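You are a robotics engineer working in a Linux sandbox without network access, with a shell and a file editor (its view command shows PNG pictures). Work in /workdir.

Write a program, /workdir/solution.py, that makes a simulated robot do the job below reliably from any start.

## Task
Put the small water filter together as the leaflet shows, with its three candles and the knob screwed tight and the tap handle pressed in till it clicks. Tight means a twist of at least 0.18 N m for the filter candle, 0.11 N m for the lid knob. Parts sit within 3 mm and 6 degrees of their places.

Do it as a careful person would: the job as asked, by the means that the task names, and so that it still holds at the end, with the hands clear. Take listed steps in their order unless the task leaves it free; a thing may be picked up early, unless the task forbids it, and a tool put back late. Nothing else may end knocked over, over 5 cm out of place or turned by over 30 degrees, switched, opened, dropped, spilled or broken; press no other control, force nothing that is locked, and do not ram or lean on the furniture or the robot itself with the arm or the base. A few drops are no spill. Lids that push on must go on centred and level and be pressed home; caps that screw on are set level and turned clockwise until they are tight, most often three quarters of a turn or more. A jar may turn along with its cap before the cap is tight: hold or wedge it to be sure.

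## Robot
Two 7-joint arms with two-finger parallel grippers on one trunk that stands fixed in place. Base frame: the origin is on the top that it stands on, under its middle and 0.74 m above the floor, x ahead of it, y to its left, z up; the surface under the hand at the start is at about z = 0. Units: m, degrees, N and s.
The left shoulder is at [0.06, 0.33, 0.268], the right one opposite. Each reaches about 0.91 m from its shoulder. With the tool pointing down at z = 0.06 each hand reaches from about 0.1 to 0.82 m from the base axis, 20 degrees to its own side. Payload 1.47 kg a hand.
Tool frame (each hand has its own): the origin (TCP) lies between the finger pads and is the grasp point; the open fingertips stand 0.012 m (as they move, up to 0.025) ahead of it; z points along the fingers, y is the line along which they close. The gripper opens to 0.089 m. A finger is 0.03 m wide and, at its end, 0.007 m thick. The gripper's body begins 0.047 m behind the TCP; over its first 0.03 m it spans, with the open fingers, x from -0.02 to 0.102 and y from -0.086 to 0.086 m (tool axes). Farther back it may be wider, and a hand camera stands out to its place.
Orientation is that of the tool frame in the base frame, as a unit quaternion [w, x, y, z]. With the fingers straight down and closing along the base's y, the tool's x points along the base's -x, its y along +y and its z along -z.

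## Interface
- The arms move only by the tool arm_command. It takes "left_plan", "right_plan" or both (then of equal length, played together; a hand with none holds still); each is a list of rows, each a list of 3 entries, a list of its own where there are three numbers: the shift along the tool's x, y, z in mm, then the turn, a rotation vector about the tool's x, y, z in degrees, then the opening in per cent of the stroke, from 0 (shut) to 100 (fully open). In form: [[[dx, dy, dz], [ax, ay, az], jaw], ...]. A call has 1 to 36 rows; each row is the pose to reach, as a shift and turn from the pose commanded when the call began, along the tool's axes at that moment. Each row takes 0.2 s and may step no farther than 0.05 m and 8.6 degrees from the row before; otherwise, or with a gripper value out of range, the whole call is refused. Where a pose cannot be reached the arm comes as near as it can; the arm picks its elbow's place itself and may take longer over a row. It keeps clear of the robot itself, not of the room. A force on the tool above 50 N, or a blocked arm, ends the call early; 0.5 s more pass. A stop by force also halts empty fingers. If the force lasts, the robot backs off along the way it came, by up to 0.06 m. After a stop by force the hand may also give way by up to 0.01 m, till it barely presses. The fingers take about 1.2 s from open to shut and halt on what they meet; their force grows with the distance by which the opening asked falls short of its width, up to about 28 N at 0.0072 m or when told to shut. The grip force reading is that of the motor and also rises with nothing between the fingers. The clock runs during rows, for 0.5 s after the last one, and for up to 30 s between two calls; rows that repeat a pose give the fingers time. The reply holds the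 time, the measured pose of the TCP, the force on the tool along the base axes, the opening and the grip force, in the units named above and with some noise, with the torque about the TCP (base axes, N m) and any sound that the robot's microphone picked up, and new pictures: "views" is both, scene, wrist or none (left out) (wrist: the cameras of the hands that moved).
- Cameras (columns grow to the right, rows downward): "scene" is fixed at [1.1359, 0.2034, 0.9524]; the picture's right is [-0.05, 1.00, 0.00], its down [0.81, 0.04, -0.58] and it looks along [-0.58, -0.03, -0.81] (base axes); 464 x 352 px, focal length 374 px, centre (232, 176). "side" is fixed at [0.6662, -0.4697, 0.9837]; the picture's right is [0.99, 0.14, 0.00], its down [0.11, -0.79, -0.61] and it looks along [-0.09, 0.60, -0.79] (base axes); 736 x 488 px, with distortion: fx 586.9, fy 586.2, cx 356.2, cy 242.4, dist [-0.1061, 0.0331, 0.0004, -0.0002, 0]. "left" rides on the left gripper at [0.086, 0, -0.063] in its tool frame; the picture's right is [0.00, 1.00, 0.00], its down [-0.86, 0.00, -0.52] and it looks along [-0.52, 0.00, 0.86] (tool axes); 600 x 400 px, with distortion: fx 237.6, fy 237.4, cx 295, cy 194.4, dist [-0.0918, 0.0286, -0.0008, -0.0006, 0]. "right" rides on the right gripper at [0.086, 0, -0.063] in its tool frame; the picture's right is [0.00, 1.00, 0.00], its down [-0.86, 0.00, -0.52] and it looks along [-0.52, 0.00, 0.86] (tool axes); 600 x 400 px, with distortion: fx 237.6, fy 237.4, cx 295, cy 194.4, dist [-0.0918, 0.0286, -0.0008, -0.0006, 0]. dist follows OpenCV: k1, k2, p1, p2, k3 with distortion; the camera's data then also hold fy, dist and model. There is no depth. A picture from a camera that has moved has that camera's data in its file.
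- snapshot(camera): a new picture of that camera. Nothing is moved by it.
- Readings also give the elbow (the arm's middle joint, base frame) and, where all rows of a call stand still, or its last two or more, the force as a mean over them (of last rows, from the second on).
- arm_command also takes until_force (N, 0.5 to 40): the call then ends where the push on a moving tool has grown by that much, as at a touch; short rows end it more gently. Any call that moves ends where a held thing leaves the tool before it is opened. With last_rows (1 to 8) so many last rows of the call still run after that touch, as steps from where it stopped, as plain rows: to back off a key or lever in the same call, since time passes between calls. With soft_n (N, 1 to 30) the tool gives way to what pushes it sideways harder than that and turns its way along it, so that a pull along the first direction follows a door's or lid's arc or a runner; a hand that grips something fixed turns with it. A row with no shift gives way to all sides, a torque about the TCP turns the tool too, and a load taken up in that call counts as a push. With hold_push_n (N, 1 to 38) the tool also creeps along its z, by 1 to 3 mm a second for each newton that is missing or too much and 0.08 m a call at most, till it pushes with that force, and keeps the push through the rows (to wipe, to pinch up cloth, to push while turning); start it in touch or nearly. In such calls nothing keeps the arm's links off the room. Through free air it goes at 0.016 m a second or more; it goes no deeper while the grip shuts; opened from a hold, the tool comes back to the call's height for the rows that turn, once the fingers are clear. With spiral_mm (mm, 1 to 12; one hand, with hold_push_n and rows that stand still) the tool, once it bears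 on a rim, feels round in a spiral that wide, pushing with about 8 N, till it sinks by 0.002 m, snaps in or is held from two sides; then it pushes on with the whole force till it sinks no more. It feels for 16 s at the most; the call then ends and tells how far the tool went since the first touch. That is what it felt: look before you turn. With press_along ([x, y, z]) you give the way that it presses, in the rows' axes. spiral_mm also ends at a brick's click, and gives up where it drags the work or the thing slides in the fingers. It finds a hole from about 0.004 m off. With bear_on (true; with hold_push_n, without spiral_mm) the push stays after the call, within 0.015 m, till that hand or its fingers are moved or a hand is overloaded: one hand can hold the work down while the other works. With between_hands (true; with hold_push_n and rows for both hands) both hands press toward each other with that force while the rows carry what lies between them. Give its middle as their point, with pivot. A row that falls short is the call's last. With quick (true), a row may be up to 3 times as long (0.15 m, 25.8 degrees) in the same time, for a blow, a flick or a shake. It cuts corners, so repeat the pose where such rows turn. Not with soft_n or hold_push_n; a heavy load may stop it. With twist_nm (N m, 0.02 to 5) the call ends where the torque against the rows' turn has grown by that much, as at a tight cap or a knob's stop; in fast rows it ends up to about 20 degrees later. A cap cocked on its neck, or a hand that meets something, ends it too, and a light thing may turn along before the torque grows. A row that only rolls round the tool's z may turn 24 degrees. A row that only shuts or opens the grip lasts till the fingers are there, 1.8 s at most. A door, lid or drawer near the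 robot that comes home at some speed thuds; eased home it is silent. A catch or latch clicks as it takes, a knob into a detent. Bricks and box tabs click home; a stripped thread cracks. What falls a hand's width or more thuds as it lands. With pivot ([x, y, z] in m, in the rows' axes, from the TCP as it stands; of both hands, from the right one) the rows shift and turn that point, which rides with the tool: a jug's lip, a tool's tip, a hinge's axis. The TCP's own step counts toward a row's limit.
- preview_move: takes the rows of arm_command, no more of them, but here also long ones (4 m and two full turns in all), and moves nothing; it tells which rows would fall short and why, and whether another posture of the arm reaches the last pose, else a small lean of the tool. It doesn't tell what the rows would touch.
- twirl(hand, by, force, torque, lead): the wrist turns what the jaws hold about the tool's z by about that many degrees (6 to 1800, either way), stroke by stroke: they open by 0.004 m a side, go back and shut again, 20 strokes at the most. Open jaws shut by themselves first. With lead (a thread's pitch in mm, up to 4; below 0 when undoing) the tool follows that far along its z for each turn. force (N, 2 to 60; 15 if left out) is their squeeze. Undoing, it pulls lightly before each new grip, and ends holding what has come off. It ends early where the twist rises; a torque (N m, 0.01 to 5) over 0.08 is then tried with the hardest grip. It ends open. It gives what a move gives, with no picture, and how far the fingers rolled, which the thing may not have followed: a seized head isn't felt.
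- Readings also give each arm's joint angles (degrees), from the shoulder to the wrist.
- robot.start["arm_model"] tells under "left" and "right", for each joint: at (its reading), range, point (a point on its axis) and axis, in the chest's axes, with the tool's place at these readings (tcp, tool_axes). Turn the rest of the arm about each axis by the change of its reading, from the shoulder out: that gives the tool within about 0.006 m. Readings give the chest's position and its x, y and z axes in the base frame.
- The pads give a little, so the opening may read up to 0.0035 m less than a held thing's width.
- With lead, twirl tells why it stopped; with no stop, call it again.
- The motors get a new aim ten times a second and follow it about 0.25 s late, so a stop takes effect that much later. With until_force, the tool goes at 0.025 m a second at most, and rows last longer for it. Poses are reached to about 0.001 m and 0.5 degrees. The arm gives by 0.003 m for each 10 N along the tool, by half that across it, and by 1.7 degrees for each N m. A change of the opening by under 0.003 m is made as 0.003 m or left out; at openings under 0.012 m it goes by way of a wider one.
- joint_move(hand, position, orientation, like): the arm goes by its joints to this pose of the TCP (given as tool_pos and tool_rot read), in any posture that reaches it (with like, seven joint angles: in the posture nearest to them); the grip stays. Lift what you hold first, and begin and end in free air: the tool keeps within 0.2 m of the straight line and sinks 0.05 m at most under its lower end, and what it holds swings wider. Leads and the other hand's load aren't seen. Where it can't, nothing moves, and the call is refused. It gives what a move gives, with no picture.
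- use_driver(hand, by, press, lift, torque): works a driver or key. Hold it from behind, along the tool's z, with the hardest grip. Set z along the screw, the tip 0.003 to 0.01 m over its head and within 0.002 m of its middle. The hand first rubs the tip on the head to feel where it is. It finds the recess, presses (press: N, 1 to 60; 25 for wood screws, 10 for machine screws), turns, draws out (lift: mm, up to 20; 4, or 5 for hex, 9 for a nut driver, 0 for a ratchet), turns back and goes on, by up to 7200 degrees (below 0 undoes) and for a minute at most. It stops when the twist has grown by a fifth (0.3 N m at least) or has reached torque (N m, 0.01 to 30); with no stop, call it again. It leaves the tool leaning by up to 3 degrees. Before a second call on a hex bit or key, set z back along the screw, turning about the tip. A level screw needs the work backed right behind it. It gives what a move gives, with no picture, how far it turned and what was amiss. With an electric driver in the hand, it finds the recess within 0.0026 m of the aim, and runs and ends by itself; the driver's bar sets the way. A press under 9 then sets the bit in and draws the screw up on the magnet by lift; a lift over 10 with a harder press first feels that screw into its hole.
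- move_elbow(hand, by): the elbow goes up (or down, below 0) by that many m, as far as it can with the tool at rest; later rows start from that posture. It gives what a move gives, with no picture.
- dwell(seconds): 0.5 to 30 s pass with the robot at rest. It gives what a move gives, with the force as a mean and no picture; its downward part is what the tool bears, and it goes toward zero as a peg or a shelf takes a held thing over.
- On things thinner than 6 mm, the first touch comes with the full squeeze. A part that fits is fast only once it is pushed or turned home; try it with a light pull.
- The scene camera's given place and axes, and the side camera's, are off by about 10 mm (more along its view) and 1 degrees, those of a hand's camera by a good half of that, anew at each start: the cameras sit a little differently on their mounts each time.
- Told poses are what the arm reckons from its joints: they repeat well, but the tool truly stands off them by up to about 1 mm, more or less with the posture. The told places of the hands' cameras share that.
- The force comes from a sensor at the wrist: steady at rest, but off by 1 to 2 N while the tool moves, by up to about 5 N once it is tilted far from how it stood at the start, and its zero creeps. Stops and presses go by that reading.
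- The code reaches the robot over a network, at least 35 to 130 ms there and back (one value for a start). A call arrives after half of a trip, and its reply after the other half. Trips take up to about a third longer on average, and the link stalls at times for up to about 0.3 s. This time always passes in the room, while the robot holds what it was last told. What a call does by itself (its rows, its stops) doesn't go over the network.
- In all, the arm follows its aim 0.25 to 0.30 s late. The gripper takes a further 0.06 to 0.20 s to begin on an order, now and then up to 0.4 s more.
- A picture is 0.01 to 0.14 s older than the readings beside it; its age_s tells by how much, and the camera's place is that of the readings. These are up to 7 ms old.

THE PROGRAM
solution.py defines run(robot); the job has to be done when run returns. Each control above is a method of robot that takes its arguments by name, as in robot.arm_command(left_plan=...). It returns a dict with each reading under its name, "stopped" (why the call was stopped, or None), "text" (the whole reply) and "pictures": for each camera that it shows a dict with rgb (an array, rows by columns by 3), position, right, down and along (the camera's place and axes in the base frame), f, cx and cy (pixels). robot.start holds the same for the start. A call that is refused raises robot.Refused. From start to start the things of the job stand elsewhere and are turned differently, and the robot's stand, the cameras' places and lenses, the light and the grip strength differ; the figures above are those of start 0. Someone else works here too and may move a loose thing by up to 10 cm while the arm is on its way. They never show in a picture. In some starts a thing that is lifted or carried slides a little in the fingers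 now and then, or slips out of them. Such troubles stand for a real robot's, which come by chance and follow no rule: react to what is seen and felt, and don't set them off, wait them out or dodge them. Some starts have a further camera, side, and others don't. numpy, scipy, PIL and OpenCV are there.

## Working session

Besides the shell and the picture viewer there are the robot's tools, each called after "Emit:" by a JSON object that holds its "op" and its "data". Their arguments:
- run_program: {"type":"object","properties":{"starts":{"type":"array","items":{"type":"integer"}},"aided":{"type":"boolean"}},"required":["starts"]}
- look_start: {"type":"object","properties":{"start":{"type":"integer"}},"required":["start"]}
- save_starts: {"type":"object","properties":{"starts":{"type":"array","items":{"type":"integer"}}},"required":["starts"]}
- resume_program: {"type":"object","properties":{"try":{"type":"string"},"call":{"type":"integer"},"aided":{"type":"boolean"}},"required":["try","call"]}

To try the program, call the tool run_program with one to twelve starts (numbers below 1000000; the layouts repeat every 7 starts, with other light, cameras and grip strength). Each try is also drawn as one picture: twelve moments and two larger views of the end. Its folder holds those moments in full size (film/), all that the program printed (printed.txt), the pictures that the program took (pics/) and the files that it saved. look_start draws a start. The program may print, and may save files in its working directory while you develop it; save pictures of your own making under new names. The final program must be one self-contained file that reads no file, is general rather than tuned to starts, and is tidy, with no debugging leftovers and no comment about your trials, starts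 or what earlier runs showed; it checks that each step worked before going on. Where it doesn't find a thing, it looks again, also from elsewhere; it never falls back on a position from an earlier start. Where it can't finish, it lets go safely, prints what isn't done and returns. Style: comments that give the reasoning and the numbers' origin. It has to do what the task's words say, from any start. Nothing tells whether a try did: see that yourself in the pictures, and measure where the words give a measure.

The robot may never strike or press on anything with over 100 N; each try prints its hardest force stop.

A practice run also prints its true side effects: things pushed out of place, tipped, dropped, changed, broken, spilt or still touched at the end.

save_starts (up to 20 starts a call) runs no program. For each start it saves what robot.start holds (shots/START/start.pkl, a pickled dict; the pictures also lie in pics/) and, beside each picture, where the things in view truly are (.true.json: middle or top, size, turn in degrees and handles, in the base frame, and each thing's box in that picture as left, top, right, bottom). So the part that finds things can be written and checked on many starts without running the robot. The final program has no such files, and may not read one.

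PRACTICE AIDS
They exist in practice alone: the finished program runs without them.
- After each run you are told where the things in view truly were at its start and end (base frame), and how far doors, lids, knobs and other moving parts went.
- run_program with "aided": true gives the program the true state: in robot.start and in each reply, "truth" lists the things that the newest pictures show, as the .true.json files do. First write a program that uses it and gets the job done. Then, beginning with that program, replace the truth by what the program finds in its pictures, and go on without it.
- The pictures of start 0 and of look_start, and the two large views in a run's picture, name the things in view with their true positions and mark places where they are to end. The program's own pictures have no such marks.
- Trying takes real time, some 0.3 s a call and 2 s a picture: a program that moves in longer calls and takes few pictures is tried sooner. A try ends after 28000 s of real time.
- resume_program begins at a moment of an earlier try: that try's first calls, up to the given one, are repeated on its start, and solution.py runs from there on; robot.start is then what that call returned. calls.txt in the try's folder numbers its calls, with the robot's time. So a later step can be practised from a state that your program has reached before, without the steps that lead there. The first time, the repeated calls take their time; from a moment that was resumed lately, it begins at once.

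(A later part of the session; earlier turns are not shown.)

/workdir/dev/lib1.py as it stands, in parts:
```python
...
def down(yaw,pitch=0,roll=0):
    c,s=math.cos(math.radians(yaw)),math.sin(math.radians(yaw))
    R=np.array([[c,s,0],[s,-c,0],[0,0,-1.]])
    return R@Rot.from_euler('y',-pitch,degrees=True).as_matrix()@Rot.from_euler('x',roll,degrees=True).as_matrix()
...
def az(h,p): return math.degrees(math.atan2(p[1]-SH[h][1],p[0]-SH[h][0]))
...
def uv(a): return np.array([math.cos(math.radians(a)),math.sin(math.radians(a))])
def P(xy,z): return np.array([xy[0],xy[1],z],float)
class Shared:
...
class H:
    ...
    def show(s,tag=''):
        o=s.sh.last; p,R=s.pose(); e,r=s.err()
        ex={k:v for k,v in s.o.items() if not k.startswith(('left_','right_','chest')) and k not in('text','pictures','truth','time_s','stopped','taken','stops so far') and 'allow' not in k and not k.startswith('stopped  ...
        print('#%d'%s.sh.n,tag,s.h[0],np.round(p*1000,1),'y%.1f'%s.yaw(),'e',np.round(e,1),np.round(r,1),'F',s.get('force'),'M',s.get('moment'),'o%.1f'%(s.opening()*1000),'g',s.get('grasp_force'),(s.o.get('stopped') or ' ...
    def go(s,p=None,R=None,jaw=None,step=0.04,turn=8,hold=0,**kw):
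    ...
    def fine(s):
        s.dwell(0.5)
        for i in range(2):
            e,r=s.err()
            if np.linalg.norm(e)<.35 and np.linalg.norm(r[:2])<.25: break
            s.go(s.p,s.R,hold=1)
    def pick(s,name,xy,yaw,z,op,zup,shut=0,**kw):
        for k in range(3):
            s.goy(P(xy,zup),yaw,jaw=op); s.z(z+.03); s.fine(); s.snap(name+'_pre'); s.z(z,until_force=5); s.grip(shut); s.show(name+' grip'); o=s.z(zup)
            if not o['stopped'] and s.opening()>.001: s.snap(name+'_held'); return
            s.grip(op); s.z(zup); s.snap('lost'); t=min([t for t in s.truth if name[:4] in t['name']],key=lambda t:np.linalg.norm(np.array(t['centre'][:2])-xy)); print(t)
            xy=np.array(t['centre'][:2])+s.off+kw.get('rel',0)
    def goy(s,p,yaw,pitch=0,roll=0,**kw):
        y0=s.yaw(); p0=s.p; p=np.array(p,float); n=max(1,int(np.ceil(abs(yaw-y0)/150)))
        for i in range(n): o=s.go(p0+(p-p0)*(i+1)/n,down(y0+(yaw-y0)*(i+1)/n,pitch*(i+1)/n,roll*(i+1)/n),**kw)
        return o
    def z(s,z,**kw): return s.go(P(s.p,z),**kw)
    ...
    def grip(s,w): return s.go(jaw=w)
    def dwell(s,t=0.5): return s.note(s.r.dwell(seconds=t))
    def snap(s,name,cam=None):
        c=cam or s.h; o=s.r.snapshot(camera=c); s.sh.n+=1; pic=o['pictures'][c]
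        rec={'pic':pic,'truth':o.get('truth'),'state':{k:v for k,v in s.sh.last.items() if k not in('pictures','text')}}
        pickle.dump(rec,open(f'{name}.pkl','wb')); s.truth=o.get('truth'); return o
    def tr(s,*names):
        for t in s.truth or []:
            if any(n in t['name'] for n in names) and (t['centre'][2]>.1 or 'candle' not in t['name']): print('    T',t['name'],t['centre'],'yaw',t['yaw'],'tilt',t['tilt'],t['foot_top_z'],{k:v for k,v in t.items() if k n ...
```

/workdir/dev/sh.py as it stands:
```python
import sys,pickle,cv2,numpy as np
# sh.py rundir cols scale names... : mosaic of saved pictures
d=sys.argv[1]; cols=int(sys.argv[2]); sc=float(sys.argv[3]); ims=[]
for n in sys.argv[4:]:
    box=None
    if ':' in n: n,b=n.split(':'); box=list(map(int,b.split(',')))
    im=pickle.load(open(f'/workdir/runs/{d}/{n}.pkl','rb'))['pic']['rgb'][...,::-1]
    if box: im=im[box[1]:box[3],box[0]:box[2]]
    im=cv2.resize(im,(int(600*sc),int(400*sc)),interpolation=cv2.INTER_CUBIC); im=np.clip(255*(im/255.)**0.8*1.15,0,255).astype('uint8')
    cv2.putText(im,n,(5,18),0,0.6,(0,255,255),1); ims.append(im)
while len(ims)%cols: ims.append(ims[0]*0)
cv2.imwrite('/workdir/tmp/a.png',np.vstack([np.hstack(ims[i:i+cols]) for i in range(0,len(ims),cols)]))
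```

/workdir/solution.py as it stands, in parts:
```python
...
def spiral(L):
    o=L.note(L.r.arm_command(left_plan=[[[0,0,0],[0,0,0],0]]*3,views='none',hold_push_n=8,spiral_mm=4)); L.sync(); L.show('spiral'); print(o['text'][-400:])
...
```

```bash
cd /workdir; grep -v '^left_\|^right_\|^chest' runs/018_start0/printed.txt | cut -c1-330  | sed 's/e \[0. 0. 0.\] \[0. 0. 0.\]//' | head -90; tail -2 runs/018_start0/calls.txt
```

```text
    T filter candle [0.397, 0.118, 0.201] yaw -91.0 tilt 1 [0.158, 0.245] 
    T filter candle [0.46, 0.117, 0.19] yaw -54.0 tilt 0 [0.147, 0.233] 
#1 start l [396.2 116.8 256. ] y119.7 e [0. 0. 0.] [ 0.1  0.1 -0. ] F [-0.5, 0.2, 0.1] M [0.04, 0.05, 0.0] o24.4 g 27.6  
#2 spiral l [395.4 115.6 249.9] y119.8  F [0.4, -0.2, 0.7] M [-0.02, 0.0, 0.0] o24.4 g 28.1 stopped in row 3 (left hand): it sank and bears again, or is held from two sides {'the left tool went since the first touch': [-0.001, -0.0012, -0.0061]}
3.4]
left joints allow a turn about the tool's z of: [330.0, -30.0]
the left tool went since the first touch: [-0.001, -0.0012, -0.0061]
stopped in row 3 (left hand): it sank and bears again, or is held from two sides; the commanded pose is now the measured one
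    T small filter tank [0.448, 0.077, 0.068] yaw 43.0 tilt 0 [0.0, 0.135] 
    T candle plate [0.427, 0.099, 0.144] yaw 61.0 tilt 0 [0.127, 0.161] 
    T candle seal [0.429, 0.062, 0.143] yaw -56.0 tilt 0 [0.139, 0.147] 
    T candle seal [0.395, 0.116, 0.143] yaw 115.0 tilt 0 [0.139, 0.147] 
    T filter candle [0.396, 0.116, 0.195] yaw -91.0 tilt 0 [0.152, 0.238] 
    T filter candle [0.458, 0.117, 0.19] yaw -54.0 tilt 0 [0.147, 0.233] 
#4 unload l [395.4 115.4 253.8] y119.8  F [0.2, -0.1, -0.7] M [0.01, 0.03, -0.01] o24.4 g 28.1  
#5 turn l [395.2 115.9 252.5] y-180.1  F [0.1, -0.2, -1.1] M [0.03, 0.02, -0.01] o24.1 g 27.5  
#10 turn l [395.7 114.3 247.9] y-180.7  F [-0.9, -0.7, 2.9] M [0.25, 0.0, -0.02] o24.1 g 27.2  
#15 turn l [395.5 116.1 246.1] y-180.3  F [-0.7, 2.3, 0.3] M [-0.01, -0.01, 0.03] o24.1 g 28.0  
#20 turn l [396.1 116.2 245.7] y-20.4  F [0.3, 1.8, 2.2] M [-0.29, 0.1, 0.0] o24.1 g 28.2  
#21 press l [396.4 116.2 245.6] y-21.2  F [-1.0, 3.4, 9.5] M [-0.15, 0.1, 0.02] o24.1 g 28.2  
#22 slow l [396.6 116.  244.9] y-111.1  F [-2.8, 4.2, 15.0] M [0.14, 0.3, 0.02] o24.1 g 27.4  
#23 step l [396.6 115.9 244.9] y-113.4  F [-2.6, 4.1, 14.9] M [0.17, 0.34, -0.02] o24.1 g 27.5  
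#24 step l [396.6 115.9 244.9] y-115.1  F [-2.9, 3.9, 14.9] M [0.13, 0.31, 0.0] o24.1 g 27.9  
#25 step l [396.6 115.9 244.9] y-117.2  F [-3.0, 3.9, 14.9] M [0.15, 0.3, 0.02] o24.1 g 28.2  
#26 step l [396.6 115.9 244.9] y-119.2  F [-3.0, 3.8, 15.0] M [0.14, 0.29, 0.04] o24.1 g 27.8  
#27 step l [396.6 116.  244.9] y-121.1  F [-3.0, 4.0, 15.0] M [0.15, 0.28, 0.02] o24.1 g 28.6  
#28 step l [396.6 116.  244.9] y-123.2  F [-2.8, 4.3, 15.0] M [0.14, 0.31, 0.02] o24.1 g 27.7  
#29 step l [396.6 116.  244.9] y-125.2  F [-2.7, 4.5, 14.9] M [0.16, 0.27, 0.03] o24.1 g 27.2  
#30 step l [396.6 116.  244.8] y-127.1  F [-2.7, 4.6, 15.0] M [0.14, 0.28, 0.03] o24.1 g 27.7  
#31 step l [396.6 116.  244.8] y-129.2  F [-2.8, 4.5, 14.9] M [0.15, 0.29, 0.03] o24.1 g 27.9  
#32 step l [396.6 116.  244.8] y-131.0  F [-2.9, 4.4, 15.2] M [0.15, 0.27, 0.02] o24.1 g 27.8  
#33 unload l [396.6 116.  244.8] y-131.0  F [1.8, 1.3, 4.1] M [0.05, 0.09, 0.02] o24.1 g 27.8  
#34 open l [396.6 116.  244.7] y-131.0 e [ 0.   0.  -0.1] [0. 0. 0.] F [0.1, 0.0, -0.1] M [-0.01, 0.03, 0.0] o40.4 g 0.1  
    T small filter tank [0.448, 0.077, 0.068] yaw 43.0 tilt 0 [0.0, 0.135] 
    T candle plate [0.428, 0.097, 0.144] yaw 59.0 tilt 0 [0.127, 0.161] 
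    T filter candle [0.397, 0.116, 0.191] yaw -161.0 tilt 0 [0.148, 0.234] 
    T filter candle [0.459, 0.115, 0.19] yaw -57.0 tilt 0 [0.147, 0.233] 
#45 cand2 grip l [685.5 452.6  71.9] y9.0 e [ 0.7 -0.2 -0.1] [ 0.  -0.2  0.1] F [0.2, -0.2, 0.1] M [0.02, 0.03, 0.0] o38.7 g 27.4  
    T filter candle [0.397, 0.116, 0.191] yaw -161.0 tilt 0 [0.148, 0.234] 
    T filter candle [0.427, 0.061, 0.215] yaw -120.0 tilt 1 [0.172, 0.259] 
    T filter candle [0.459, 0.115, 0.19] yaw -57.0 tilt 0 [0.147, 0.233] 
#55 down l [426.9  61.7 224. ] y90.0 e [ 0.1 -0.1  0. ] [ 0.   0.3 -0.3] F [0.4, 0.2, 0.6] M [0.02, 0.25, -0.03] o38.4 g 26.6 stopped in row 1 (left hand): UF 
    T filter candle [0.397, 0.116, 0.191] yaw -161.0 tilt 0 [0.148, 0.234] 
    T filter candle [0.427, 0.061, 0.195] yaw -120.0 tilt 0 [0.152, 0.238] 
    T filter candle [0.46, 0.115, 0.19] yaw -57.0 tilt 0 [0.147, 0.233] 
#57 spiral l [434.2  57.7 224.2] y90.2  F [-2.6, 0.9, 8.5] M [0.07, 0.33, 0.0] o38.4 g 27.0  {'the left tool went since the first touch': [0.0074, -0.004, -0.0002]}
, -0.02, -0.01]
left joints allow a turn about the tool's z of: [300.0, -40.0]
the left tool went since the first touch: [0.0074, -0.004, -0.0002]
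#58 unload l [434.2  57.8 224.2] y90.2  F [0.4, -1.9, 2.0] M [-0.03, 0.19, -0.01] o38.4 g 26.6  
    T filter candle [0.404, 0.112, 0.191] yaw -160.0 tilt 0 [0.148, 0.234] 
    T filter candle [0.435, 0.057, 0.195] yaw -120.0 tilt 0 [0.152, 0.238] 
    T filter candle [0.467, 0.111, 0.19] yaw -56.0 tilt 0 [0.147, 0.233] 
#60 first l [434.3  57.6 223.9] y30.1  F [2.5, -3.4, 1.1] M [-0.18, 0.04, 0.03] o38.4 g 26.5  
#64 hex l [434.4  57.3 249.9] y90.0 e [ 0.2 -0.5 -0.3] [ 0.2 -0.2 -0.2] F [0.1, -0.1, 0.1] M [0.01, 0.02, 0.01] o24.1 g 27.9  
#65 turn l [434.4  57.  248.7] y-150.2  F [-0.6, 0.4, 0.2] M [-0.05, 0.01, -0.04] o24.1 g 27.5  
#70 turn l [433.9  56.9 247.8] y-150.1  F [-1.6, -1.9, -0.1] M [0.02, -0.04, 0.0] o24.1 g 27.6  
#75 turn l [434.1  57.3 247.5] y-150.2  F [0.3, -0.9, -0.1] M [0.03, 0.29, -0.02] o24.1 g 28.1  
#80 turn l [432.8  56.6 245.8] y-150.7  F [-3.7, -2.0, 3.3] M [0.04, 0.23, 0.0] o24.1 g 28.0  
#86 slow l [434.3  57.1 245.1] y27.1  F [-1.5, 0.6, 1.4] M [0.09, 0.09, 0.03] o24.4 g 27.6 stopped in row 26 (left hand): the torque grew by the amount asked 
#87 step l [435.2  56.6 245.2] y25.8  F [-3.9, 2.4, 10.5] M [0.07, 0.22, 0.25] o24.4 g 28.1  
#88 step l [435.4  56.6 245.2] y23.8  F [-4.9, 1.5, 13.5] M [0.05, 0.25, 0.35] o24.1 g 28.1  
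    T small filter tank [0.457, 0.072, 0.068] yaw 44.0 tilt 0 [0.0, 0.135] 
    T candle plate [0.438, 0.093, 0.144] yaw 56.0 tilt 0 [0.127, 0.161] 
    T filter candle [0.408, 0.113, 0.191] yaw -164.0 tilt 0 [0.148, 0.234] 
    T filter candle [0.435, 0.057, 0.19] yaw -127.0 tilt 0 [0.147, 0.233] 
    T filter candle [0.47, 0.108, 0.19] yaw -60.0 tilt 0 [0.147, 0.233] 
311 445.1 s joint_move
312 445.2 s snapshot
```

```bash
cd /workdir/dev
cat > e14.py <<'EOF'
def T(L,n): return [t for t in L.truth if n in t['name']]
def run(robot):
    robot.start.update(robot.dwell(seconds=.5))
    sh=Shared(robot); L=H(sh,'left'); R=H(sh,'right')
    C=np.array([.438,.093])+L.off; G=np.array([.177,.011])+L.off
    g=G+.0625*uv(90)
    L.goy(P(g,.3),0,jaw=.022); L.z(.15); L.snap('g_look'); L.z(.07); L.fine(); L.snap('g_pre'); L.z(.04,until_force=3); L.show('touch'); z=L.p[2]
    L.z(z+.0025); L.grip(0); L.show('grip'); L.snap('g_grip'); L.tr('gasket','strainer'); L.z(.1); L.show('up'); L.snap('g_up'); L.tr('gasket','strainer'); print(T(L,'gasket'))
    L.z(.3); p=C+.0625*uv(86); L.goy(P(p,.3),-4); L.fine(); L.snap('g_over'); L.tr('gasket'); print(T(L,'gasket'))
    L.z(.215,until_force=3); L.show('low'); L.snap('g_low'); L.tr('gasket','plate')
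    L.z(.17,until_force=3); L.show('low2'); L.snap('g_low2'); L.tr('gasket','plate')
    L.z(L.p[2]+.001); L.grip(.018); L.show('open'); L.snap('g_rel'); L.tr('gasket','plate'); L.z(.3); L.snap('g_done'); L.tr('gasket','plate'); L.snap('g_side','side')
EOF
cat lib1.py e14.py > ../solution.py
```

```text
(no output)
```

Emit:
{"op": "resume_program", "data": {"try": "018_start0", "call": 312, "aided": true}}

```text
start 0: the program ran to its end; ended at 473 s after 31 calls; force stops 0; side effects: none; picture: runs/019_start0/film.png
truly, at the start (base frame, m): small filter tank middle [0.443, 0.085, 0.068], turned 53.0 degrees; mineral cartridge middle [0.588, 0.43, 0.049], turned 140.0 degrees; candle plate middle [0.619, 0.286, 0.017], turned 135.0 degrees; candle seal middle [0.594, -0.023, 0.004], turned 19.0 degrees; candle seal middle [0.598, 0.112, 0.004], turned -60.0 degrees; candle seal middle [0.654, 0.0, 0.004], turned 139.0 degrees; large gasket middle [0.177, 0.011, 0.029], turned -53.0 degrees; upper chamber middle [0.35, -0.079, 0.058], turned -53.0 degrees; strainer middle [0.177, 0.011, 0.012], turned -53.0 degrees; small filter lid middle [0.756, 0.162, 0.022], turned -137.0 degrees; tap handle middle [0.514, 0.242, 0.018], turned -60.0 degrees; filter candle middle [0.633, 0.504, 0.043], turned 162.0 degrees; filter candle middle [0.686, 0.452, 0.043], turned 159.0 degrees; filter candle middle [0.45, 0.276, 0.043], turned -55.0 degrees; lid knob middle [0.562, 0.202, 0.011], turned -45.0 degrees; water filter leaflet middle [0.4, 0.522, 0.133], turned 55.0 degrees
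truly, at the end (base frame, m): small filter tank middle [0.457, 0.072, 0.068], turned 44.0 degrees; mineral cartridge middle [0.588, 0.43, 0.049], turned 140.0 degrees; candle plate middle [0.438, 0.093, 0.144], turned 56.0 degrees; candle seal middle [0.407, 0.114, 0.143], turned 109.0 degrees; large gasket middle [0.437, 0.09, 0.262], turned -57.0 degrees; upper chamber middle [0.35, -0.079, 0.058], turned -53.0 degrees; strainer middle [0.437, 0.091, 0.246], turned -57.0 degrees; small filter lid middle [0.756, 0.162, 0.022], turned -137.0 degrees; tap handle middle [0.514, 0.242, 0.018], turned -60.0 degrees; filter candle middle [0.408, 0.113, 0.191], turned -165.0 degrees; filter candle middle [0.435, 0.057, 0.19], turned -127.0 degrees; filter candle middle [0.47, 0.108, 0.19], turned -60.0 degrees; lid knob middle [0.562, 0.202, 0.011], turned -45.0 degrees; water filter leaflet middle [0.4, 0.522, 0.133], turned 55.0 degrees
#9 touch l [175.3  74.7  40.1] y0.0 e [-0.5  0.4  0.1] [0. 0. 0.] F [0.1, 0.1, -0.1] M [-0.02, 0.02, 0.0] o22.4 g 0.2  
#11 grip l [176.3  74.   42.6] y0.0 e [ 0.5 -0.3  0.1] [0. 0. 0.] F [0.2, 0.0, -0.1] M [-0.01, -0.05, 0.0] o12.7 g 28.1  
    T large gasket [0.177, 0.011, 0.029] yaw -53.0 tilt 0 [0.024, 0.033] 
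    T strainer [0.177, 0.011, 0.012] yaw -53.0 tilt 0 [0.0, 0.024] 
#13 up l [175.7  74.4 100.5] y0.0 e [-0.1  0.1  0.5] [0.1 0.  0. ] F [0.1, -0.1, -1.2] M [0.08, -0.01, -0.01] o12.7 g 27.5  
    T large gasket [0.177, 0.011, 0.087] yaw -53.0 tilt 0 [0.082, 0.091] 
    T strainer [0.177, 0.011, 0.07] yaw -53.0 tilt 0 [0.058, 0.082] 
[{'name': 'large gasket', 'centre': [0.177, 0.011, 0.087], 'size': [0.134, 0.134, 0.009], 'yaw': -53.0, 'tilt': 0, 'foot_top_z': [0.082, 0.091]}]
    T large gasket [0.437, 0.094, 0.285] yaw -57.0 tilt 0 [0.28, 0.291] 
[{'name': 'large gasket', 'centre': [0.437, 0.094, 0.285], 'size': [0.134, 0.134, 0.009], 'yaw': -57.0, 'tilt': 0, 'foot_top_z': [0.28, 0.291]}]
#21 low l [440.8 156.7 276.7] y-4.0 e [-0.4  0.6  0. ] [ 0.  0. -0.] F [0.0, 0.1, -0.2] M [0.01, 0.02, 0.01] o12.7 g 27.7 stopped in row 2 (left hand): UF 
    T candle plate [0.438, 0.093, 0.144] yaw 56.0 tilt 0 [0.127, 0.161] 
    T large gasket [0.437, 0.093, 0.263] yaw -57.0 tilt 0 [0.258, 0.268] 
#23 low2 l [441.  156.7 276.5] y-4.0 e [-0.2  0.6  0. ] [ 0.1 -0.  -0. ] F [0.0, -0.1, -1.2] M [0.07, 0.0, 0.0] o12.7 g 27.7 stopped in row 1 (left hand): UF 
    T candle plate [0.438, 0.093, 0.144] yaw 56.0 tilt 0 [0.127, 0.161] 
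    T large gasket [0.437, 0.093, 0.263] yaw -57.0 tilt 0 [0.258, 0.268] 
#26 open l [441.  155.5 277.7] y-4.0 e [-0.2 -0.6  0.2] [ 0.1 -0.  -0.1] F [0.0, -0.1, -0.2] M [0.0, -0.01, 0.0] o18.5 g 0.0  
    T candle plate [0.438, 0.093, 0.144] yaw 56.0 tilt 0 [0.127, 0.161] 
    T large gasket [0.437, 0.09, 0.262] yaw -57.0 tilt 1 [0.256, 0.268] 
    T candle plate [0.438, 0.093, 0.144] yaw 56.0 tilt 0 [0.127, 0.161] 
    T large gasket [0.437, 0.09, 0.262] yaw -57.0 tilt 1 [0.256, 0.268]
```

```bash
cd /workdir; cut -c1-330 runs/019_start0/printed.txt | head -60; tail -2 runs/019_start0/calls.txt; python3 dev/sh.py 019_start0 3 0.8 g_look g_pre g_up g_over g_low g_low2 g_rel g_done g_side
```

```text
#9 touch l [175.3  74.7  40.1] y0.0 e [-0.5  0.4  0.1] [0. 0. 0.] F [0.1, 0.1, -0.1] M [-0.02, 0.02, 0.0] o22.4 g 0.2  
#11 grip l [176.3  74.   42.6] y0.0 e [ 0.5 -0.3  0.1] [0. 0. 0.] F [0.2, 0.0, -0.1] M [-0.01, -0.05, 0.0] o12.7 g 28.1  
    T large gasket [0.177, 0.011, 0.029] yaw -53.0 tilt 0 [0.024, 0.033] 
    T strainer [0.177, 0.011, 0.012] yaw -53.0 tilt 0 [0.0, 0.024] 
#13 up l [175.7  74.4 100.5] y0.0 e [-0.1  0.1  0.5] [0.1 0.  0. ] F [0.1, -0.1, -1.2] M [0.08, -0.01, -0.01] o12.7 g 27.5  
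    T large gasket [0.177, 0.011, 0.087] yaw -53.0 tilt 0 [0.082, 0.091] 
    T strainer [0.177, 0.011, 0.07] yaw -53.0 tilt 0 [0.058, 0.082] 
[{'name': 'large gasket', 'centre': [0.177, 0.011, 0.087], 'size': [0.134, 0.134, 0.009], 'yaw': -53.0, 'tilt': 0, 'foot_top_z': [0.082, 0.091]}]
    T large gasket [0.437, 0.094, 0.285] yaw -57.0 tilt 0 [0.28, 0.291] 
[{'name': 'large gasket', 'centre': [0.437, 0.094, 0.285], 'size': [0.134, 0.134, 0.009], 'yaw': -57.0, 'tilt': 0, 'foot_top_z': [0.28, 0.291]}]
#21 low l [440.8 156.7 276.7] y-4.0 e [-0.4  0.6  0. ] [ 0.  0. -0.] F [0.0, 0.1, -0.2] M [0.01, 0.02, 0.01] o12.7 g 27.7 stopped in row 2 (left hand): UF 
    T candle plate [0.438, 0.093, 0.144] yaw 56.0 tilt 0 [0.127, 0.161] 
    T large gasket [0.437, 0.093, 0.263] yaw -57.0 tilt 0 [0.258, 0.268] 
#23 low2 l [441.  156.7 276.5] y-4.0 e [-0.2  0.6  0. ] [ 0.1 -0.  -0. ] F [0.0, -0.1, -1.2] M [0.07, 0.0, 0.0] o12.7 g 27.7 stopped in row 1 (left hand): UF 
    T candle plate [0.438, 0.093, 0.144] yaw 56.0 tilt 0 [0.127, 0.161] 
    T large gasket [0.437, 0.093, 0.263] yaw -57.0 tilt 0 [0.258, 0.268] 
#26 open l [441.  155.5 277.7] y-4.0 e [-0.2 -0.6  0.2] [ 0.1 -0.  -0.1] F [0.0, -0.1, -0.2] M [0.0, -0.01, 0.0] o18.5 g 0.0  
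    T candle plate [0.438, 0.093, 0.144] yaw 56.0 tilt 0 [0.127, 0.161] 
    T large gasket [0.437, 0.09, 0.262] yaw -57.0 tilt 1 [0.256, 0.268] 
    T candle plate [0.438, 0.093, 0.144] yaw 56.0 tilt 0 [0.127, 0.161] 
    T large gasket [0.437, 0.09, 0.262] yaw -57.0 tilt 1 [0.256, 0.268] 
342 472.4 s snapshot
343 472.6 s snapshot
```

View /workdir/tmp/a.png

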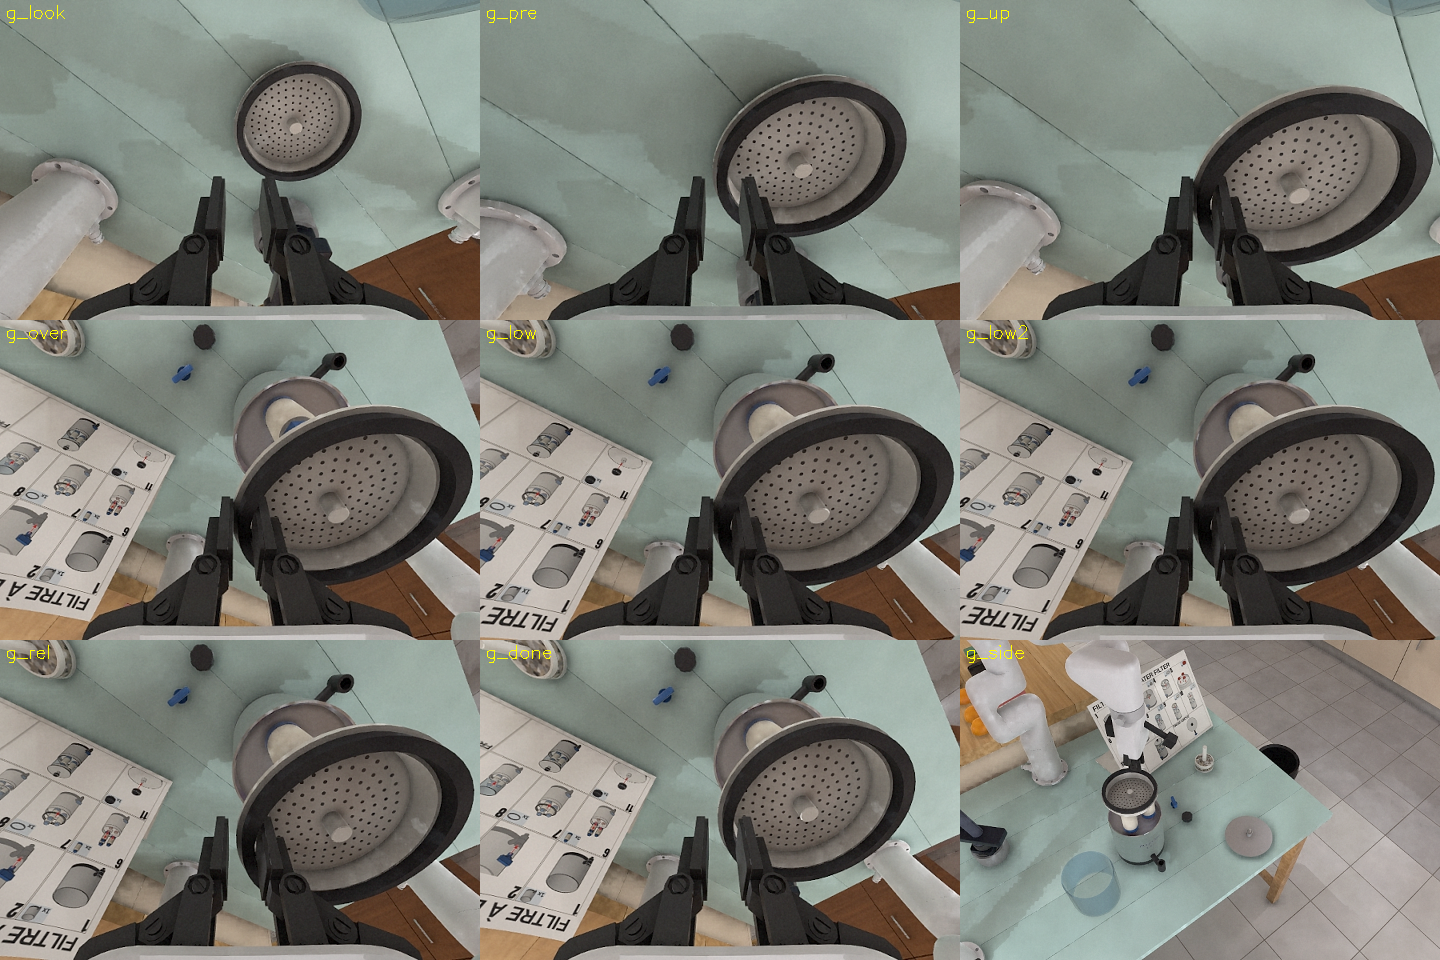

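```bash
cd /workdir/dev; sed -i "s/L.z(.04,until_force=3); L.show('touch'); z=L.p\[2\]/z=.048/" e14.py; cat lib1.py e14.py > ../solution.py
```

```text
(no output)
```

Emit:
{"op": "resume_program", "data": {"try": "018_start0", "call": 312, "aided": true}}

```text
start 0: the program ran to its end; ended at 476 s after 30 calls; force stops 0; side effects: none; picture: runs/020_start0/film.png
truly, at the start (base frame, m): small filter tank middle [0.443, 0.085, 0.068], turned 53.0 degrees; mineral cartridge middle [0.588, 0.43, 0.049], turned 140.0 degrees; candle plate middle [0.619, 0.286, 0.017], turned 135.0 degrees; candle seal middle [0.594, -0.023, 0.004], turned 19.0 degrees; candle seal middle [0.598, 0.112, 0.004], turned -60.0 degrees; candle seal middle [0.654, 0.0, 0.004], turned 139.0 degrees; large gasket middle [0.177, 0.011, 0.029], turned -53.0 degrees; upper chamber middle [0.35, -0.079, 0.058], turned -53.0 degrees; strainer middle [0.177, 0.011, 0.012], turned -53.0 degrees; small filter lid middle [0.756, 0.162, 0.022], turned -137.0 degrees; tap handle middle [0.514, 0.242, 0.018], turned -60.0 degrees; filter candle middle [0.633, 0.504, 0.043], turned 162.0 degrees; filter candle middle [0.686, 0.452, 0.043], turned 159.0 degrees; filter candle middle [0.45, 0.276, 0.043], turned -55.0 degrees; lid knob middle [0.562, 0.202, 0.011], turned -45.0 degrees; water filter leaflet middle [0.4, 0.522, 0.133], turned 55.0 degrees
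truly, at the end (base frame, m): small filter tank middle [0.457, 0.072, 0.068], turned 44.0 degrees; mineral cartridge middle [0.588, 0.43, 0.049], turned 140.0 degrees; candle plate middle [0.438, 0.093, 0.144], turned 56.0 degrees; candle seal middle [0.407, 0.114, 0.143], turned 109.0 degrees; large gasket middle [0.437, 0.093, 0.144], turned -58.0 degrees; upper chamber middle [0.35, -0.079, 0.058], turned -53.0 degrees; strainer middle [0.177, 0.011, 0.012], turned -54.0 degrees; small filter lid middle [0.756, 0.162, 0.022], turned -137.0 degrees; tap handle middle [0.514, 0.242, 0.018], turned -60.0 degrees; filter candle middle [0.408, 0.113, 0.191], turned -164.0 degrees; filter candle middle [0.435, 0.057, 0.19], turned -127.0 degrees; filter candle middle [0.47, 0.108, 0.19], turned -60.0 degrees; lid knob middle [0.562, 0.202, 0.011], turned -45.0 degrees; water filter leaflet middle [0.4, 0.522, 0.133], turned 55.0 degrees
#10 grip l [174.8  73.5  50.3] y0.0 e [-1.  -0.8 -0.2] [0.1 0.  0. ] F [0.1, 0.1, -0.3] M [0.03, 0.03, -0.02] o8.8 g 27.2  
    T large gasket [0.176, 0.011, 0.029] yaw -54.0 tilt 0 [0.024, 0.033] 
    T strainer [0.177, 0.011, 0.012] yaw -54.0 tilt 0 [0.0, 0.024] 
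#12 up l [176.6  75.  100.6] y0.0 e [0.8 0.7 0.6] [0.1 0.1 0. ] F [0.0, 0.0, -0.7] M [0.02, 0.01, -0.01] o8.8 g 27.6  
    T large gasket [0.178, 0.012, 0.079] yaw -54.0 tilt 0 [0.074, 0.083] 
    T strainer [0.177, 0.011, 0.012] yaw -54.0 tilt 0 [0.0, 0.024] 
[{'name': 'large gasket', 'centre': [0.178, 0.012, 0.079], 'size': [0.134, 0.134, 0.009], 'yaw': -54.0, 'tilt': 0, 'foot_top_z': [0.074, 0.083]}]
    T large gasket [0.438, 0.094, 0.278] yaw -58.0 tilt 0 [0.273, 0.283] 
[{'name': 'large gasket', 'centre': [0.438, 0.094, 0.278], 'size': [0.134, 0.134, 0.009], 'yaw': -58.0, 'tilt': 0, 'foot_top_z': [0.273, 0.283]}]
#20 low l [441.8 156.8 214.8] y-4.0 e [ 0.6  0.7 -0.2] [-0.1 -0.1 -0.4] F [0.0, -0.1, -0.6] M [0.03, 0.01, 0.0] o8.8 g 27.9  
    T candle plate [0.438, 0.093, 0.144] yaw 56.0 tilt 0 [0.127, 0.161] 
    T large gasket [0.438, 0.094, 0.193] yaw -59.0 tilt 0 [0.188, 0.198] 
#22 low2 l [441.6 156.3 185.7] y-4.0 e [0.4 0.2 0. ] [-0.2 -0.3  0.2] F [0.6, -0.3, -0.1] M [0.02, 0.03, 0.01] o8.8 g 28.3 stopped in row 2 (left hand): UF 
    T candle plate [0.438, 0.093, 0.144] yaw 56.0 tilt 0 [0.127, 0.161] 
    T large gasket [0.438, 0.094, 0.164] yaw -58.0 tilt 0 [0.159, 0.169] 
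#25 open l [440.7 155.9 186.4] y-4.0 e [-0.5 -0.2 -0.3] [ 0.4  0.3 -0.4] F [0.0, 0.0, -0.2] M [-0.01, 0.01, 0.0] o17.5 g 0.0  
    T candle plate [0.438, 0.093, 0.144] yaw 56.0 tilt 0 [0.127, 0.161] 
    T large gasket [0.437, 0.093, 0.144] yaw -58.0 tilt 0 [0.139, 0.148] 
    T candle plate [0.438, 0.093, 0.144] yaw 56.0 tilt 0 [0.127, 0.161] 
    T large gasket [0.437, 0.093, 0.144] yaw -58.0 tilt 0 [0.139, 0.148]
```

```bash
cd /workdir; tail -2 runs/020_start0/calls.txt; python3 dev/sh.py 020_start0 3 0.8 g_grip g_up g_over g_low g_low2 g_rel g_done g_side
```

```text
341 475.9 s snapshot
342 476.1 s snapshot
```

View /workdir/tmp/a.png

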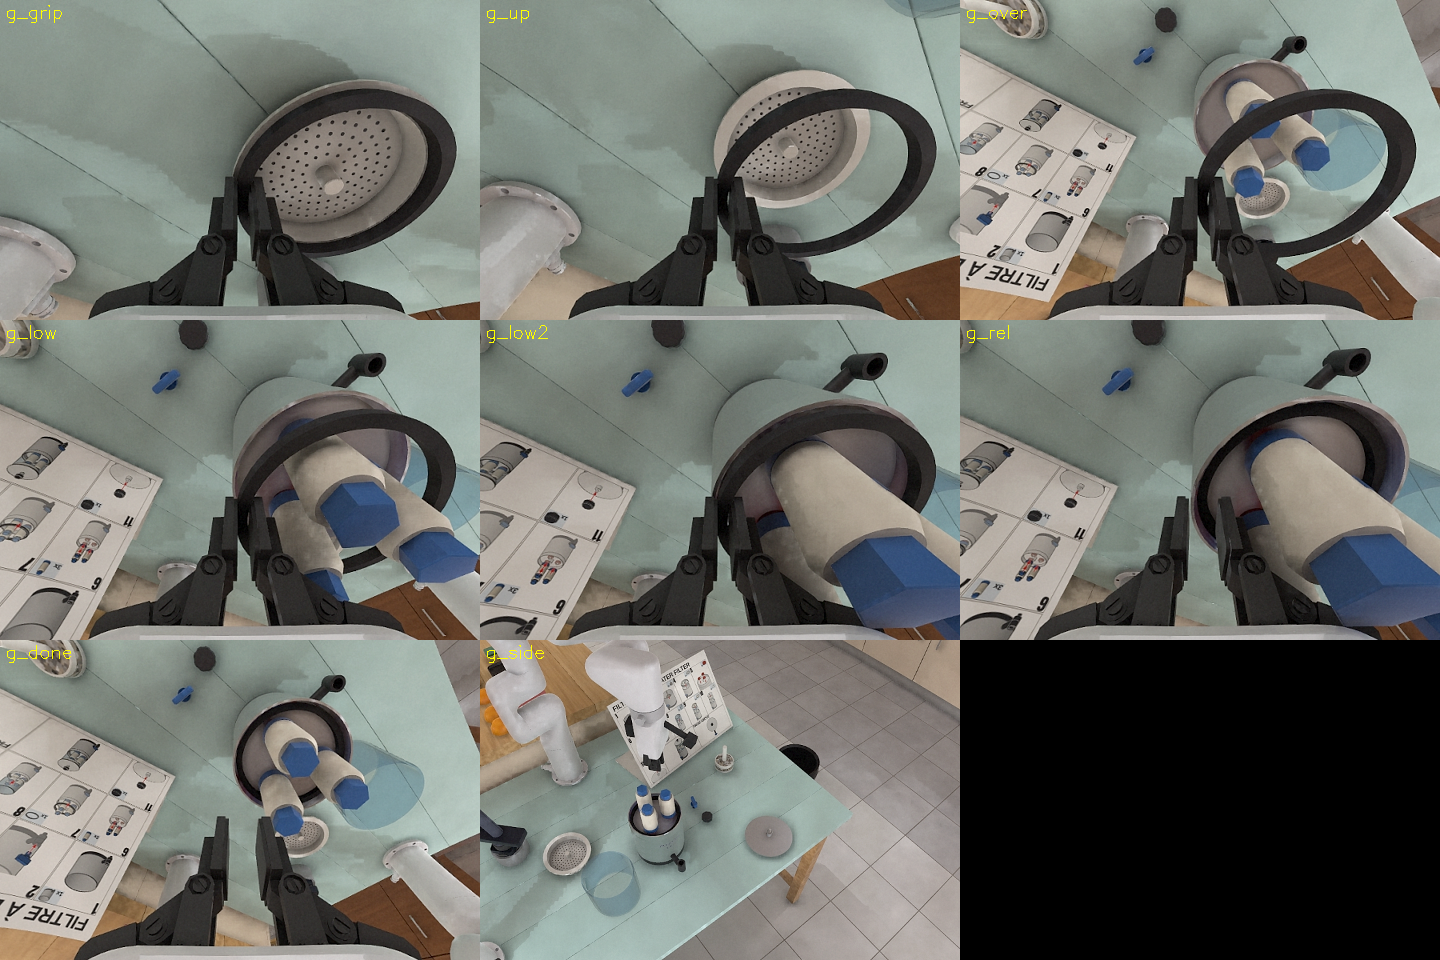

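```bash
cd /workdir/dev
python3 - <<'EOF'
s=open('e14.py').read()
s=s[:s.index("    L.goy(P(g,.3)")]+'''    L.goy(P(g,.3),0,jaw=.022); L.z(.07); L.fine(); L.z(.0505); L.grip(0); L.z(.3); p=C+.0625*uv(86); L.goy(P(p,.3),-4); L.fine()
    L.z(.189); L.grip(.018); L.z(.3); L.snap('g_done'); L.tr('gasket')
    K=np.array([.35,-.079])+L.off; g=K+.065*uv(150)
    L.goy(P(g,.3),-120,jaw=.022); L.snap('k_look'); L.z(.16); L.fine(); L.snap('k_pre'); L.z(.12,until_force=3); L.grip(0); L.show('grip'); L.z(.2); L.show('up'); L.snap('k_up'); L.tr('chamber')
    L.z(.39); p=C+.065*uv(120); L.goy(P(p,.39),-150); L.fine(); L.snap('k_over'); L.tr('chamber'); L.z(.29); L.fine(); L.snap('k_low'); L.tr('chamber'); L.z(.255,until_force=4); L.show('down'); L.snap('k_down'); L.tr('chamber','gasket')
    L.grip(.02); L.z(.35); L.snap('k_done'); L.tr('chamber','gasket','plate')
    L.goy(P(G,.35),-60,jaw=.03); L.pick('stra',G,-60,.033,.03,.12); L.tr('strainer'); L.z(.34); L.goy(P(C,.34),-30); L.fine(); L.snap('s_over'); L.z(.31); L.z(.255,until_force=4); L.show('down'); L.snap('s_down'); L.tr('strainer','chamber')
    L.grip(.03); L.z(.36); L.snap('s_done'); L.tr('strainer')
    D=np.array([.756,.162])+L.off; a=az('left',D); Rl=down(a,-12); t=P(D,.026)-Rl[:,2]*.0208
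    L.goy([.6,.19,.34],a,jaw=.036); L.go(t+[0,0,.1]-np.r_[uv(a)*.0,0],Rl); L.snap('l_look'); L.go(t+[0,0,.03]); L.fine(); L.snap('l_pre'); L.go(t,until_force=4); L.grip(0); L.show('grip'); L.z(.12); L.show('up'); L.snap('l_up'); L.tr('filter lid')
    d=t-P(D,0); L.go(P([.62,.18],.3)+d); L.go(P(C,.3)+d); L.fine(); L.snap('l_over'); L.tr('filter lid'); L.z(.28,until_force=4); L.show('down'); L.snap('l_down'); L.tr('filter lid','strainer'); L.grip(.036); L.z(.38); L.snap('l_done'); L.tr('filter lid')
    N=np.array([.562,.202])+L.off; L.goy(P(N,.38),0); L.pick('knob',N,0,.031,.055,.15); L.tr('knob'); L.z(.36); L.goy(P(C,.36),120); L.fine(); L.snap('n_over'); L.z(.31,until_force=3); L.show('down'); L.snap('n_down'); L.tr('knob','filter lid'); L.snap('n_side','side')
'''
open('e15.py','w').write(s)
EOF
cat lib1.py e15.py > ../solution.py
```

```text
(no output)
```

Emit:
{"op": "resume_program", "data": {"try": "018_start0", "call": 312, "aided": true}}

```text
start 0: the program ran to its end; ended at 577 s after 110 calls; force stops 0; side effects: filter2 knob is still touched; picture: runs/021_start0/film.png
truly, at the start (base frame, m): small filter tank middle [0.443, 0.085, 0.068], turned 53.0 degrees; mineral cartridge middle [0.588, 0.43, 0.049], turned 140.0 degrees; candle plate middle [0.619, 0.286, 0.017], turned 135.0 degrees; candle seal middle [0.594, -0.023, 0.004], turned 19.0 degrees; candle seal middle [0.598, 0.112, 0.004], turned -60.0 degrees; candle seal middle [0.654, 0.0, 0.004], turned 139.0 degrees; large gasket middle [0.177, 0.011, 0.029], turned -53.0 degrees; upper chamber middle [0.35, -0.079, 0.058], turned -53.0 degrees; strainer middle [0.177, 0.011, 0.012], turned -53.0 degrees; small filter lid middle [0.756, 0.162, 0.022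], turned -137.0 degrees; tap handle middle [0.514, 0.242, 0.018], turned -60.0 degrees; filter candle middle [0.633, 0.504, 0.043], turned 162.0 degrees; filter candle middle [0.686, 0.452, 0.043], turned 159.0 degrees; filter candle middle [0.45, 0.276, 0.043], turned -55.0 degrees; lid knob middle [0.562, 0.202, 0.011], turned -45.0 degrees; water filter leaflet middle [0.4, 0.522, 0.133], turned 55.0 degrees
truly, at the end (base frame, m): small filter tank middle [0.457, 0.072, 0.068], turned 44.0 degrees; mineral cartridge middle [0.588, 0.43, 0.049], turned 140.0 degrees; candle plate middle [0.437, 0.093, 0.144], turned 56.0 degrees; candle seal middle [0.407, 0.114, 0.143], turned 109.0 degrees; large gasket middle [0.438, 0.093, 0.144], turned -59.0 degrees; upper chamber middle [0.437, 0.094, 0.206], turned -82.0 degrees; strainer middle [0.438, 0.093, 0.255], turned -21.0 degrees; small filter lid middle [0.438, 0.093, 0.281], turned -137.0 degrees; tap handle middle [0.514, 0.242, 0.018], turned -60.0 degrees; filter candle middle [0.408, 0.113, 0.191], turned -164.0 degrees; filter candle middle [0.435, 0.057, 0.19], turned -127.0 degrees; filter candle middle [0.47, 0.108, 0.19], turned -60.0 degrees; lid knob middle [0.437, 0.094, 0.313], turned 75.0 degrees
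, 0.385] 
    T upper chamber [0.437, 0.094, 0.227] yaw -82.0 tilt 0 [0.169, 0.285] 
#39 down l [404.8 149.8 267.9] y-150.0 e [ 0.5 -0.3  0. ] [-0.4  0.2  0.3] F [0.1, -0.9, -1.8] M [0.06, 0.04, 0.0] o4.8 g 26.9 stopped in row 1 (left hand): UF 
    T large gasket [0.438, 0.093, 0.144] yaw -59.0 tilt 0 [0.139, 0.148] 
    T upper chamber [0.437, 0.094, 0.206] yaw -82.0 tilt 0 [0.148, 0.264] 
    T candle plate [0.438, 0.093, 0.144] yaw 56.0 tilt 0 [0.127, 0.161] 
    T large gasket [0.438, 0.093, 0.144] yaw -59.0 tilt 0 [0.139, 0.148] 
    T upper chamber [0.437, 0.094, 0.206] yaw -82.0 tilt 0 [0.148, 0.263] 
#52 stra grip l [175.4  11.7  33.5] y-60.0 e [-0.4 -0.1  0.5] [0.3 0.1 0.1] F [0.1, 0.1, -0.1] M [0.01, 0.02, 0.01] o14.0 g 27.6  
    T strainer [0.176, 0.012, 0.099] yaw -54.0 tilt 0 [0.087, 0.111] 
#62 down l [437.3  93.6 281.1] y-30.0 e [ 0.5 -0.2  0. ] [-0.1  0.   0.1] F [0.0, 0.1, -0.9] M [-0.01, 0.0, -0.01] o14.0 g 27.7 stopped in row 2 (left hand): UF 
    T upper chamber [0.437, 0.094, 0.206] yaw -82.0 tilt 0 [0.148, 0.263] 
    T strainer [0.438, 0.094, 0.255] yaw -22.0 tilt 0 [0.243, 0.267] 
    T strainer [0.438, 0.094, 0.255] yaw -21.0 tilt 0 [0.243, 0.267] 
#76 grip l [750.6 163.4  46.5] y-13.5 e [ 0.  -0.4  0.2] [0.  0.1 0. ] F [0.4, 0.1, 0.0] M [-0.06, -0.02, 0.01] o17.5 g 27.8  
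#77 up l [750.8 163.6 119.4] y-13.5 e [ 0.2 -0.2 -0.6] [0.  0.1 0. ] F [0.2, 0.1, -1.3] M [-0.02, 0.03, 0.0] o17.5 g 27.9  
    T small filter lid [0.756, 0.163, 0.095] yaw -137.0 tilt 0 [0.073, 0.117] 
    T small filter lid [0.437, 0.094, 0.322] yaw -137.0 tilt 0 [0.3, 0.344] 
#85 down l [433.1  94.1 305.6] y-13.5 e [ 0.5 -0.7  0. ] [-0.1 -0.2  0. ] F [-0.3, 0.5, 0.2] M [-0.04, -0.03, -0.01] o17.5 g 28.1 stopped in row 2 (left hand): UF 
    T strainer [0.438, 0.093, 0.255] yaw -21.0 tilt 0 [0.243, 0.267] 
    T small filter lid [0.438, 0.093, 0.281] yaw -137.0 tilt 0 [0.259, 0.303] 
    T small filter lid [0.438, 0.093, 0.281] yaw -137.0 tilt 0 [0.259, 0.303] 
#98 knob grip l [560.9 202.   30.9] y0.0 e [ 0.1 -0.8 -0.1] [-0.3  0.  -0.3] F [0.2, 0.3, 0.1] M [-0.03, 0.04, -0.01] o34.1 g 27.0  
    T lid knob [0.562, 0.203, 0.13] yaw -44.0 tilt 0 [0.119, 0.141] 
#107 down l [436.8  93.8 332.5] y120.0 e [0. 0. 0.] [-0.  -0.3  0.1] F [0.2, 0.3, -0.4] M [-0.03, 0.03, 0.0] o34.1 g 27.3 stopped in row 2 (left hand): UF 
    T small filter lid [0.438, 0.093, 0.281] yaw -137.0 tilt 0 [0.259, 0.303] 
    T lid knob [0.437, 0.094, 0.313] yaw 75.0 tilt 1 [0.301, 0.324]
```

```bash
cd /workdir; cut -c1-230 runs/021_start0/printed.txt | head -24; tail -2 runs/021_start0/calls.txt; python3 dev/sh.py 021_start0 4 0.7 k_look k_pre k_up k_over k_down k_done stra_pre s_over s_done l_pre l_up l_over l_done knob_held n_over n_side
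```

```text
    T large gasket [0.437, 0.095, 0.154] yaw -58.0 tilt 9 [0.136, 0.173] 
#25 grip l [292.7 -45.2 119.8] y-120.0 e [ 0.2  0.5 -0.2] [ 0.   0.2 -0.3] F [0.2, -0.1, -0.1] M [0.03, 0.0, 0.02] o4.8 g 26.9  
#26 up l [292.1 -45.8 199.8] y-120.0 e [-0.4 -0.1 -0.2] [0.  0.4 0.1] F [0.0, 0.1, -2.4] M [0.05, 0.11, 0.0] o4.8 g 26.9  
    T upper chamber [0.348, -0.078, 0.137] yaw -52.0 tilt 0 [0.079, 0.195] 
    T upper chamber [0.437, 0.095, 0.327] yaw -82.0 tilt 0 [0.269, 0.385] 
    T upper chamber [0.437, 0.094, 0.227] yaw -82.0 tilt 0 [0.169, 0.285] 
#39 down l [404.8 149.8 267.9] y-150.0 e [ 0.5 -0.3  0. ] [-0.4  0.2  0.3] F [0.1, -0.9, -1.8] M [0.06, 0.04, 0.0] o4.8 g 26.9 stopped in row 1 (left hand): UF 
    T large gasket [0.438, 0.093, 0.144] yaw -59.0 tilt 0 [0.139, 0.148] 
    T upper chamber [0.437, 0.094, 0.206] yaw -82.0 tilt 0 [0.148, 0.264] 
    T candle plate [0.438, 0.093, 0.144] yaw 56.0 tilt 0 [0.127, 0.161] 
    T large gasket [0.438, 0.093, 0.144] yaw -59.0 tilt 0 [0.139, 0.148] 
    T upper chamber [0.437, 0.094, 0.206] yaw -82.0 tilt 0 [0.148, 0.263] 
#52 stra grip l [175.4  11.7  33.5] y-60.0 e [-0.4 -0.1  0.5] [0.3 0.1 0.1] F [0.1, 0.1, -0.1] M [0.01, 0.02, 0.01] o14.0 g 27.6  
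    T strainer [0.176, 0.012, 0.099] yaw -54.0 tilt 0 [0.087, 0.111] 
#62 down l [437.3  93.6 281.1] y-30.0 e [ 0.5 -0.2  0. ] [-0.1  0.   0.1] F [0.0, 0.1, -0.9] M [-0.01, 0.0, -0.01] o14.0 g 27.7 stopped in row 2 (left hand): UF 
    T upper chamber [0.437, 0.094, 0.206] yaw -82.0 tilt 0 [0.148, 0.263] 
    T strainer [0.438, 0.094, 0.255] yaw -22.0 tilt 0 [0.243, 0.267] 
    T strainer [0.438, 0.094, 0.255] yaw -21.0 tilt 0 [0.243, 0.267] 
#76 grip l [750.6 163.4  46.5] y-13.5 e [ 0.  -0.4  0.2] [0.  0.1 0. ] F [0.4, 0.1, 0.0] M [-0.06, -0.02, 0.01] o17.5 g 27.8  
#77 up l [750.8 163.6 119.4] y-13.5 e [ 0.2 -0.2 -0.6] [0.  0.1 0. ] F [0.2, 0.1, -1.3] M [-0.02, 0.03, 0.0] o17.5 g 27.9  
    T small filter lid [0.756, 0.163, 0.095] yaw -137.0 tilt 0 [0.073, 0.117] 
    T small filter lid [0.437, 0.094, 0.322] yaw -137.0 tilt 0 [0.3, 0.344] 
#85 down l [433.1  94.1 305.6] y-13.5 e [ 0.5 -0.7  0. ] [-0.1 -0.2  0. ] F [-0.3, 0.5, 0.2] M [-0.04, -0.03, -0.01] o17.5 g 28.1 stopped in row 2 (left hand): UF 
    T strainer [0.438, 0.093, 0.255] yaw -21.0 tilt 0 [0.243, 0.267] 
421 576.9 s snapshot
422 577.0 s snapshot
```

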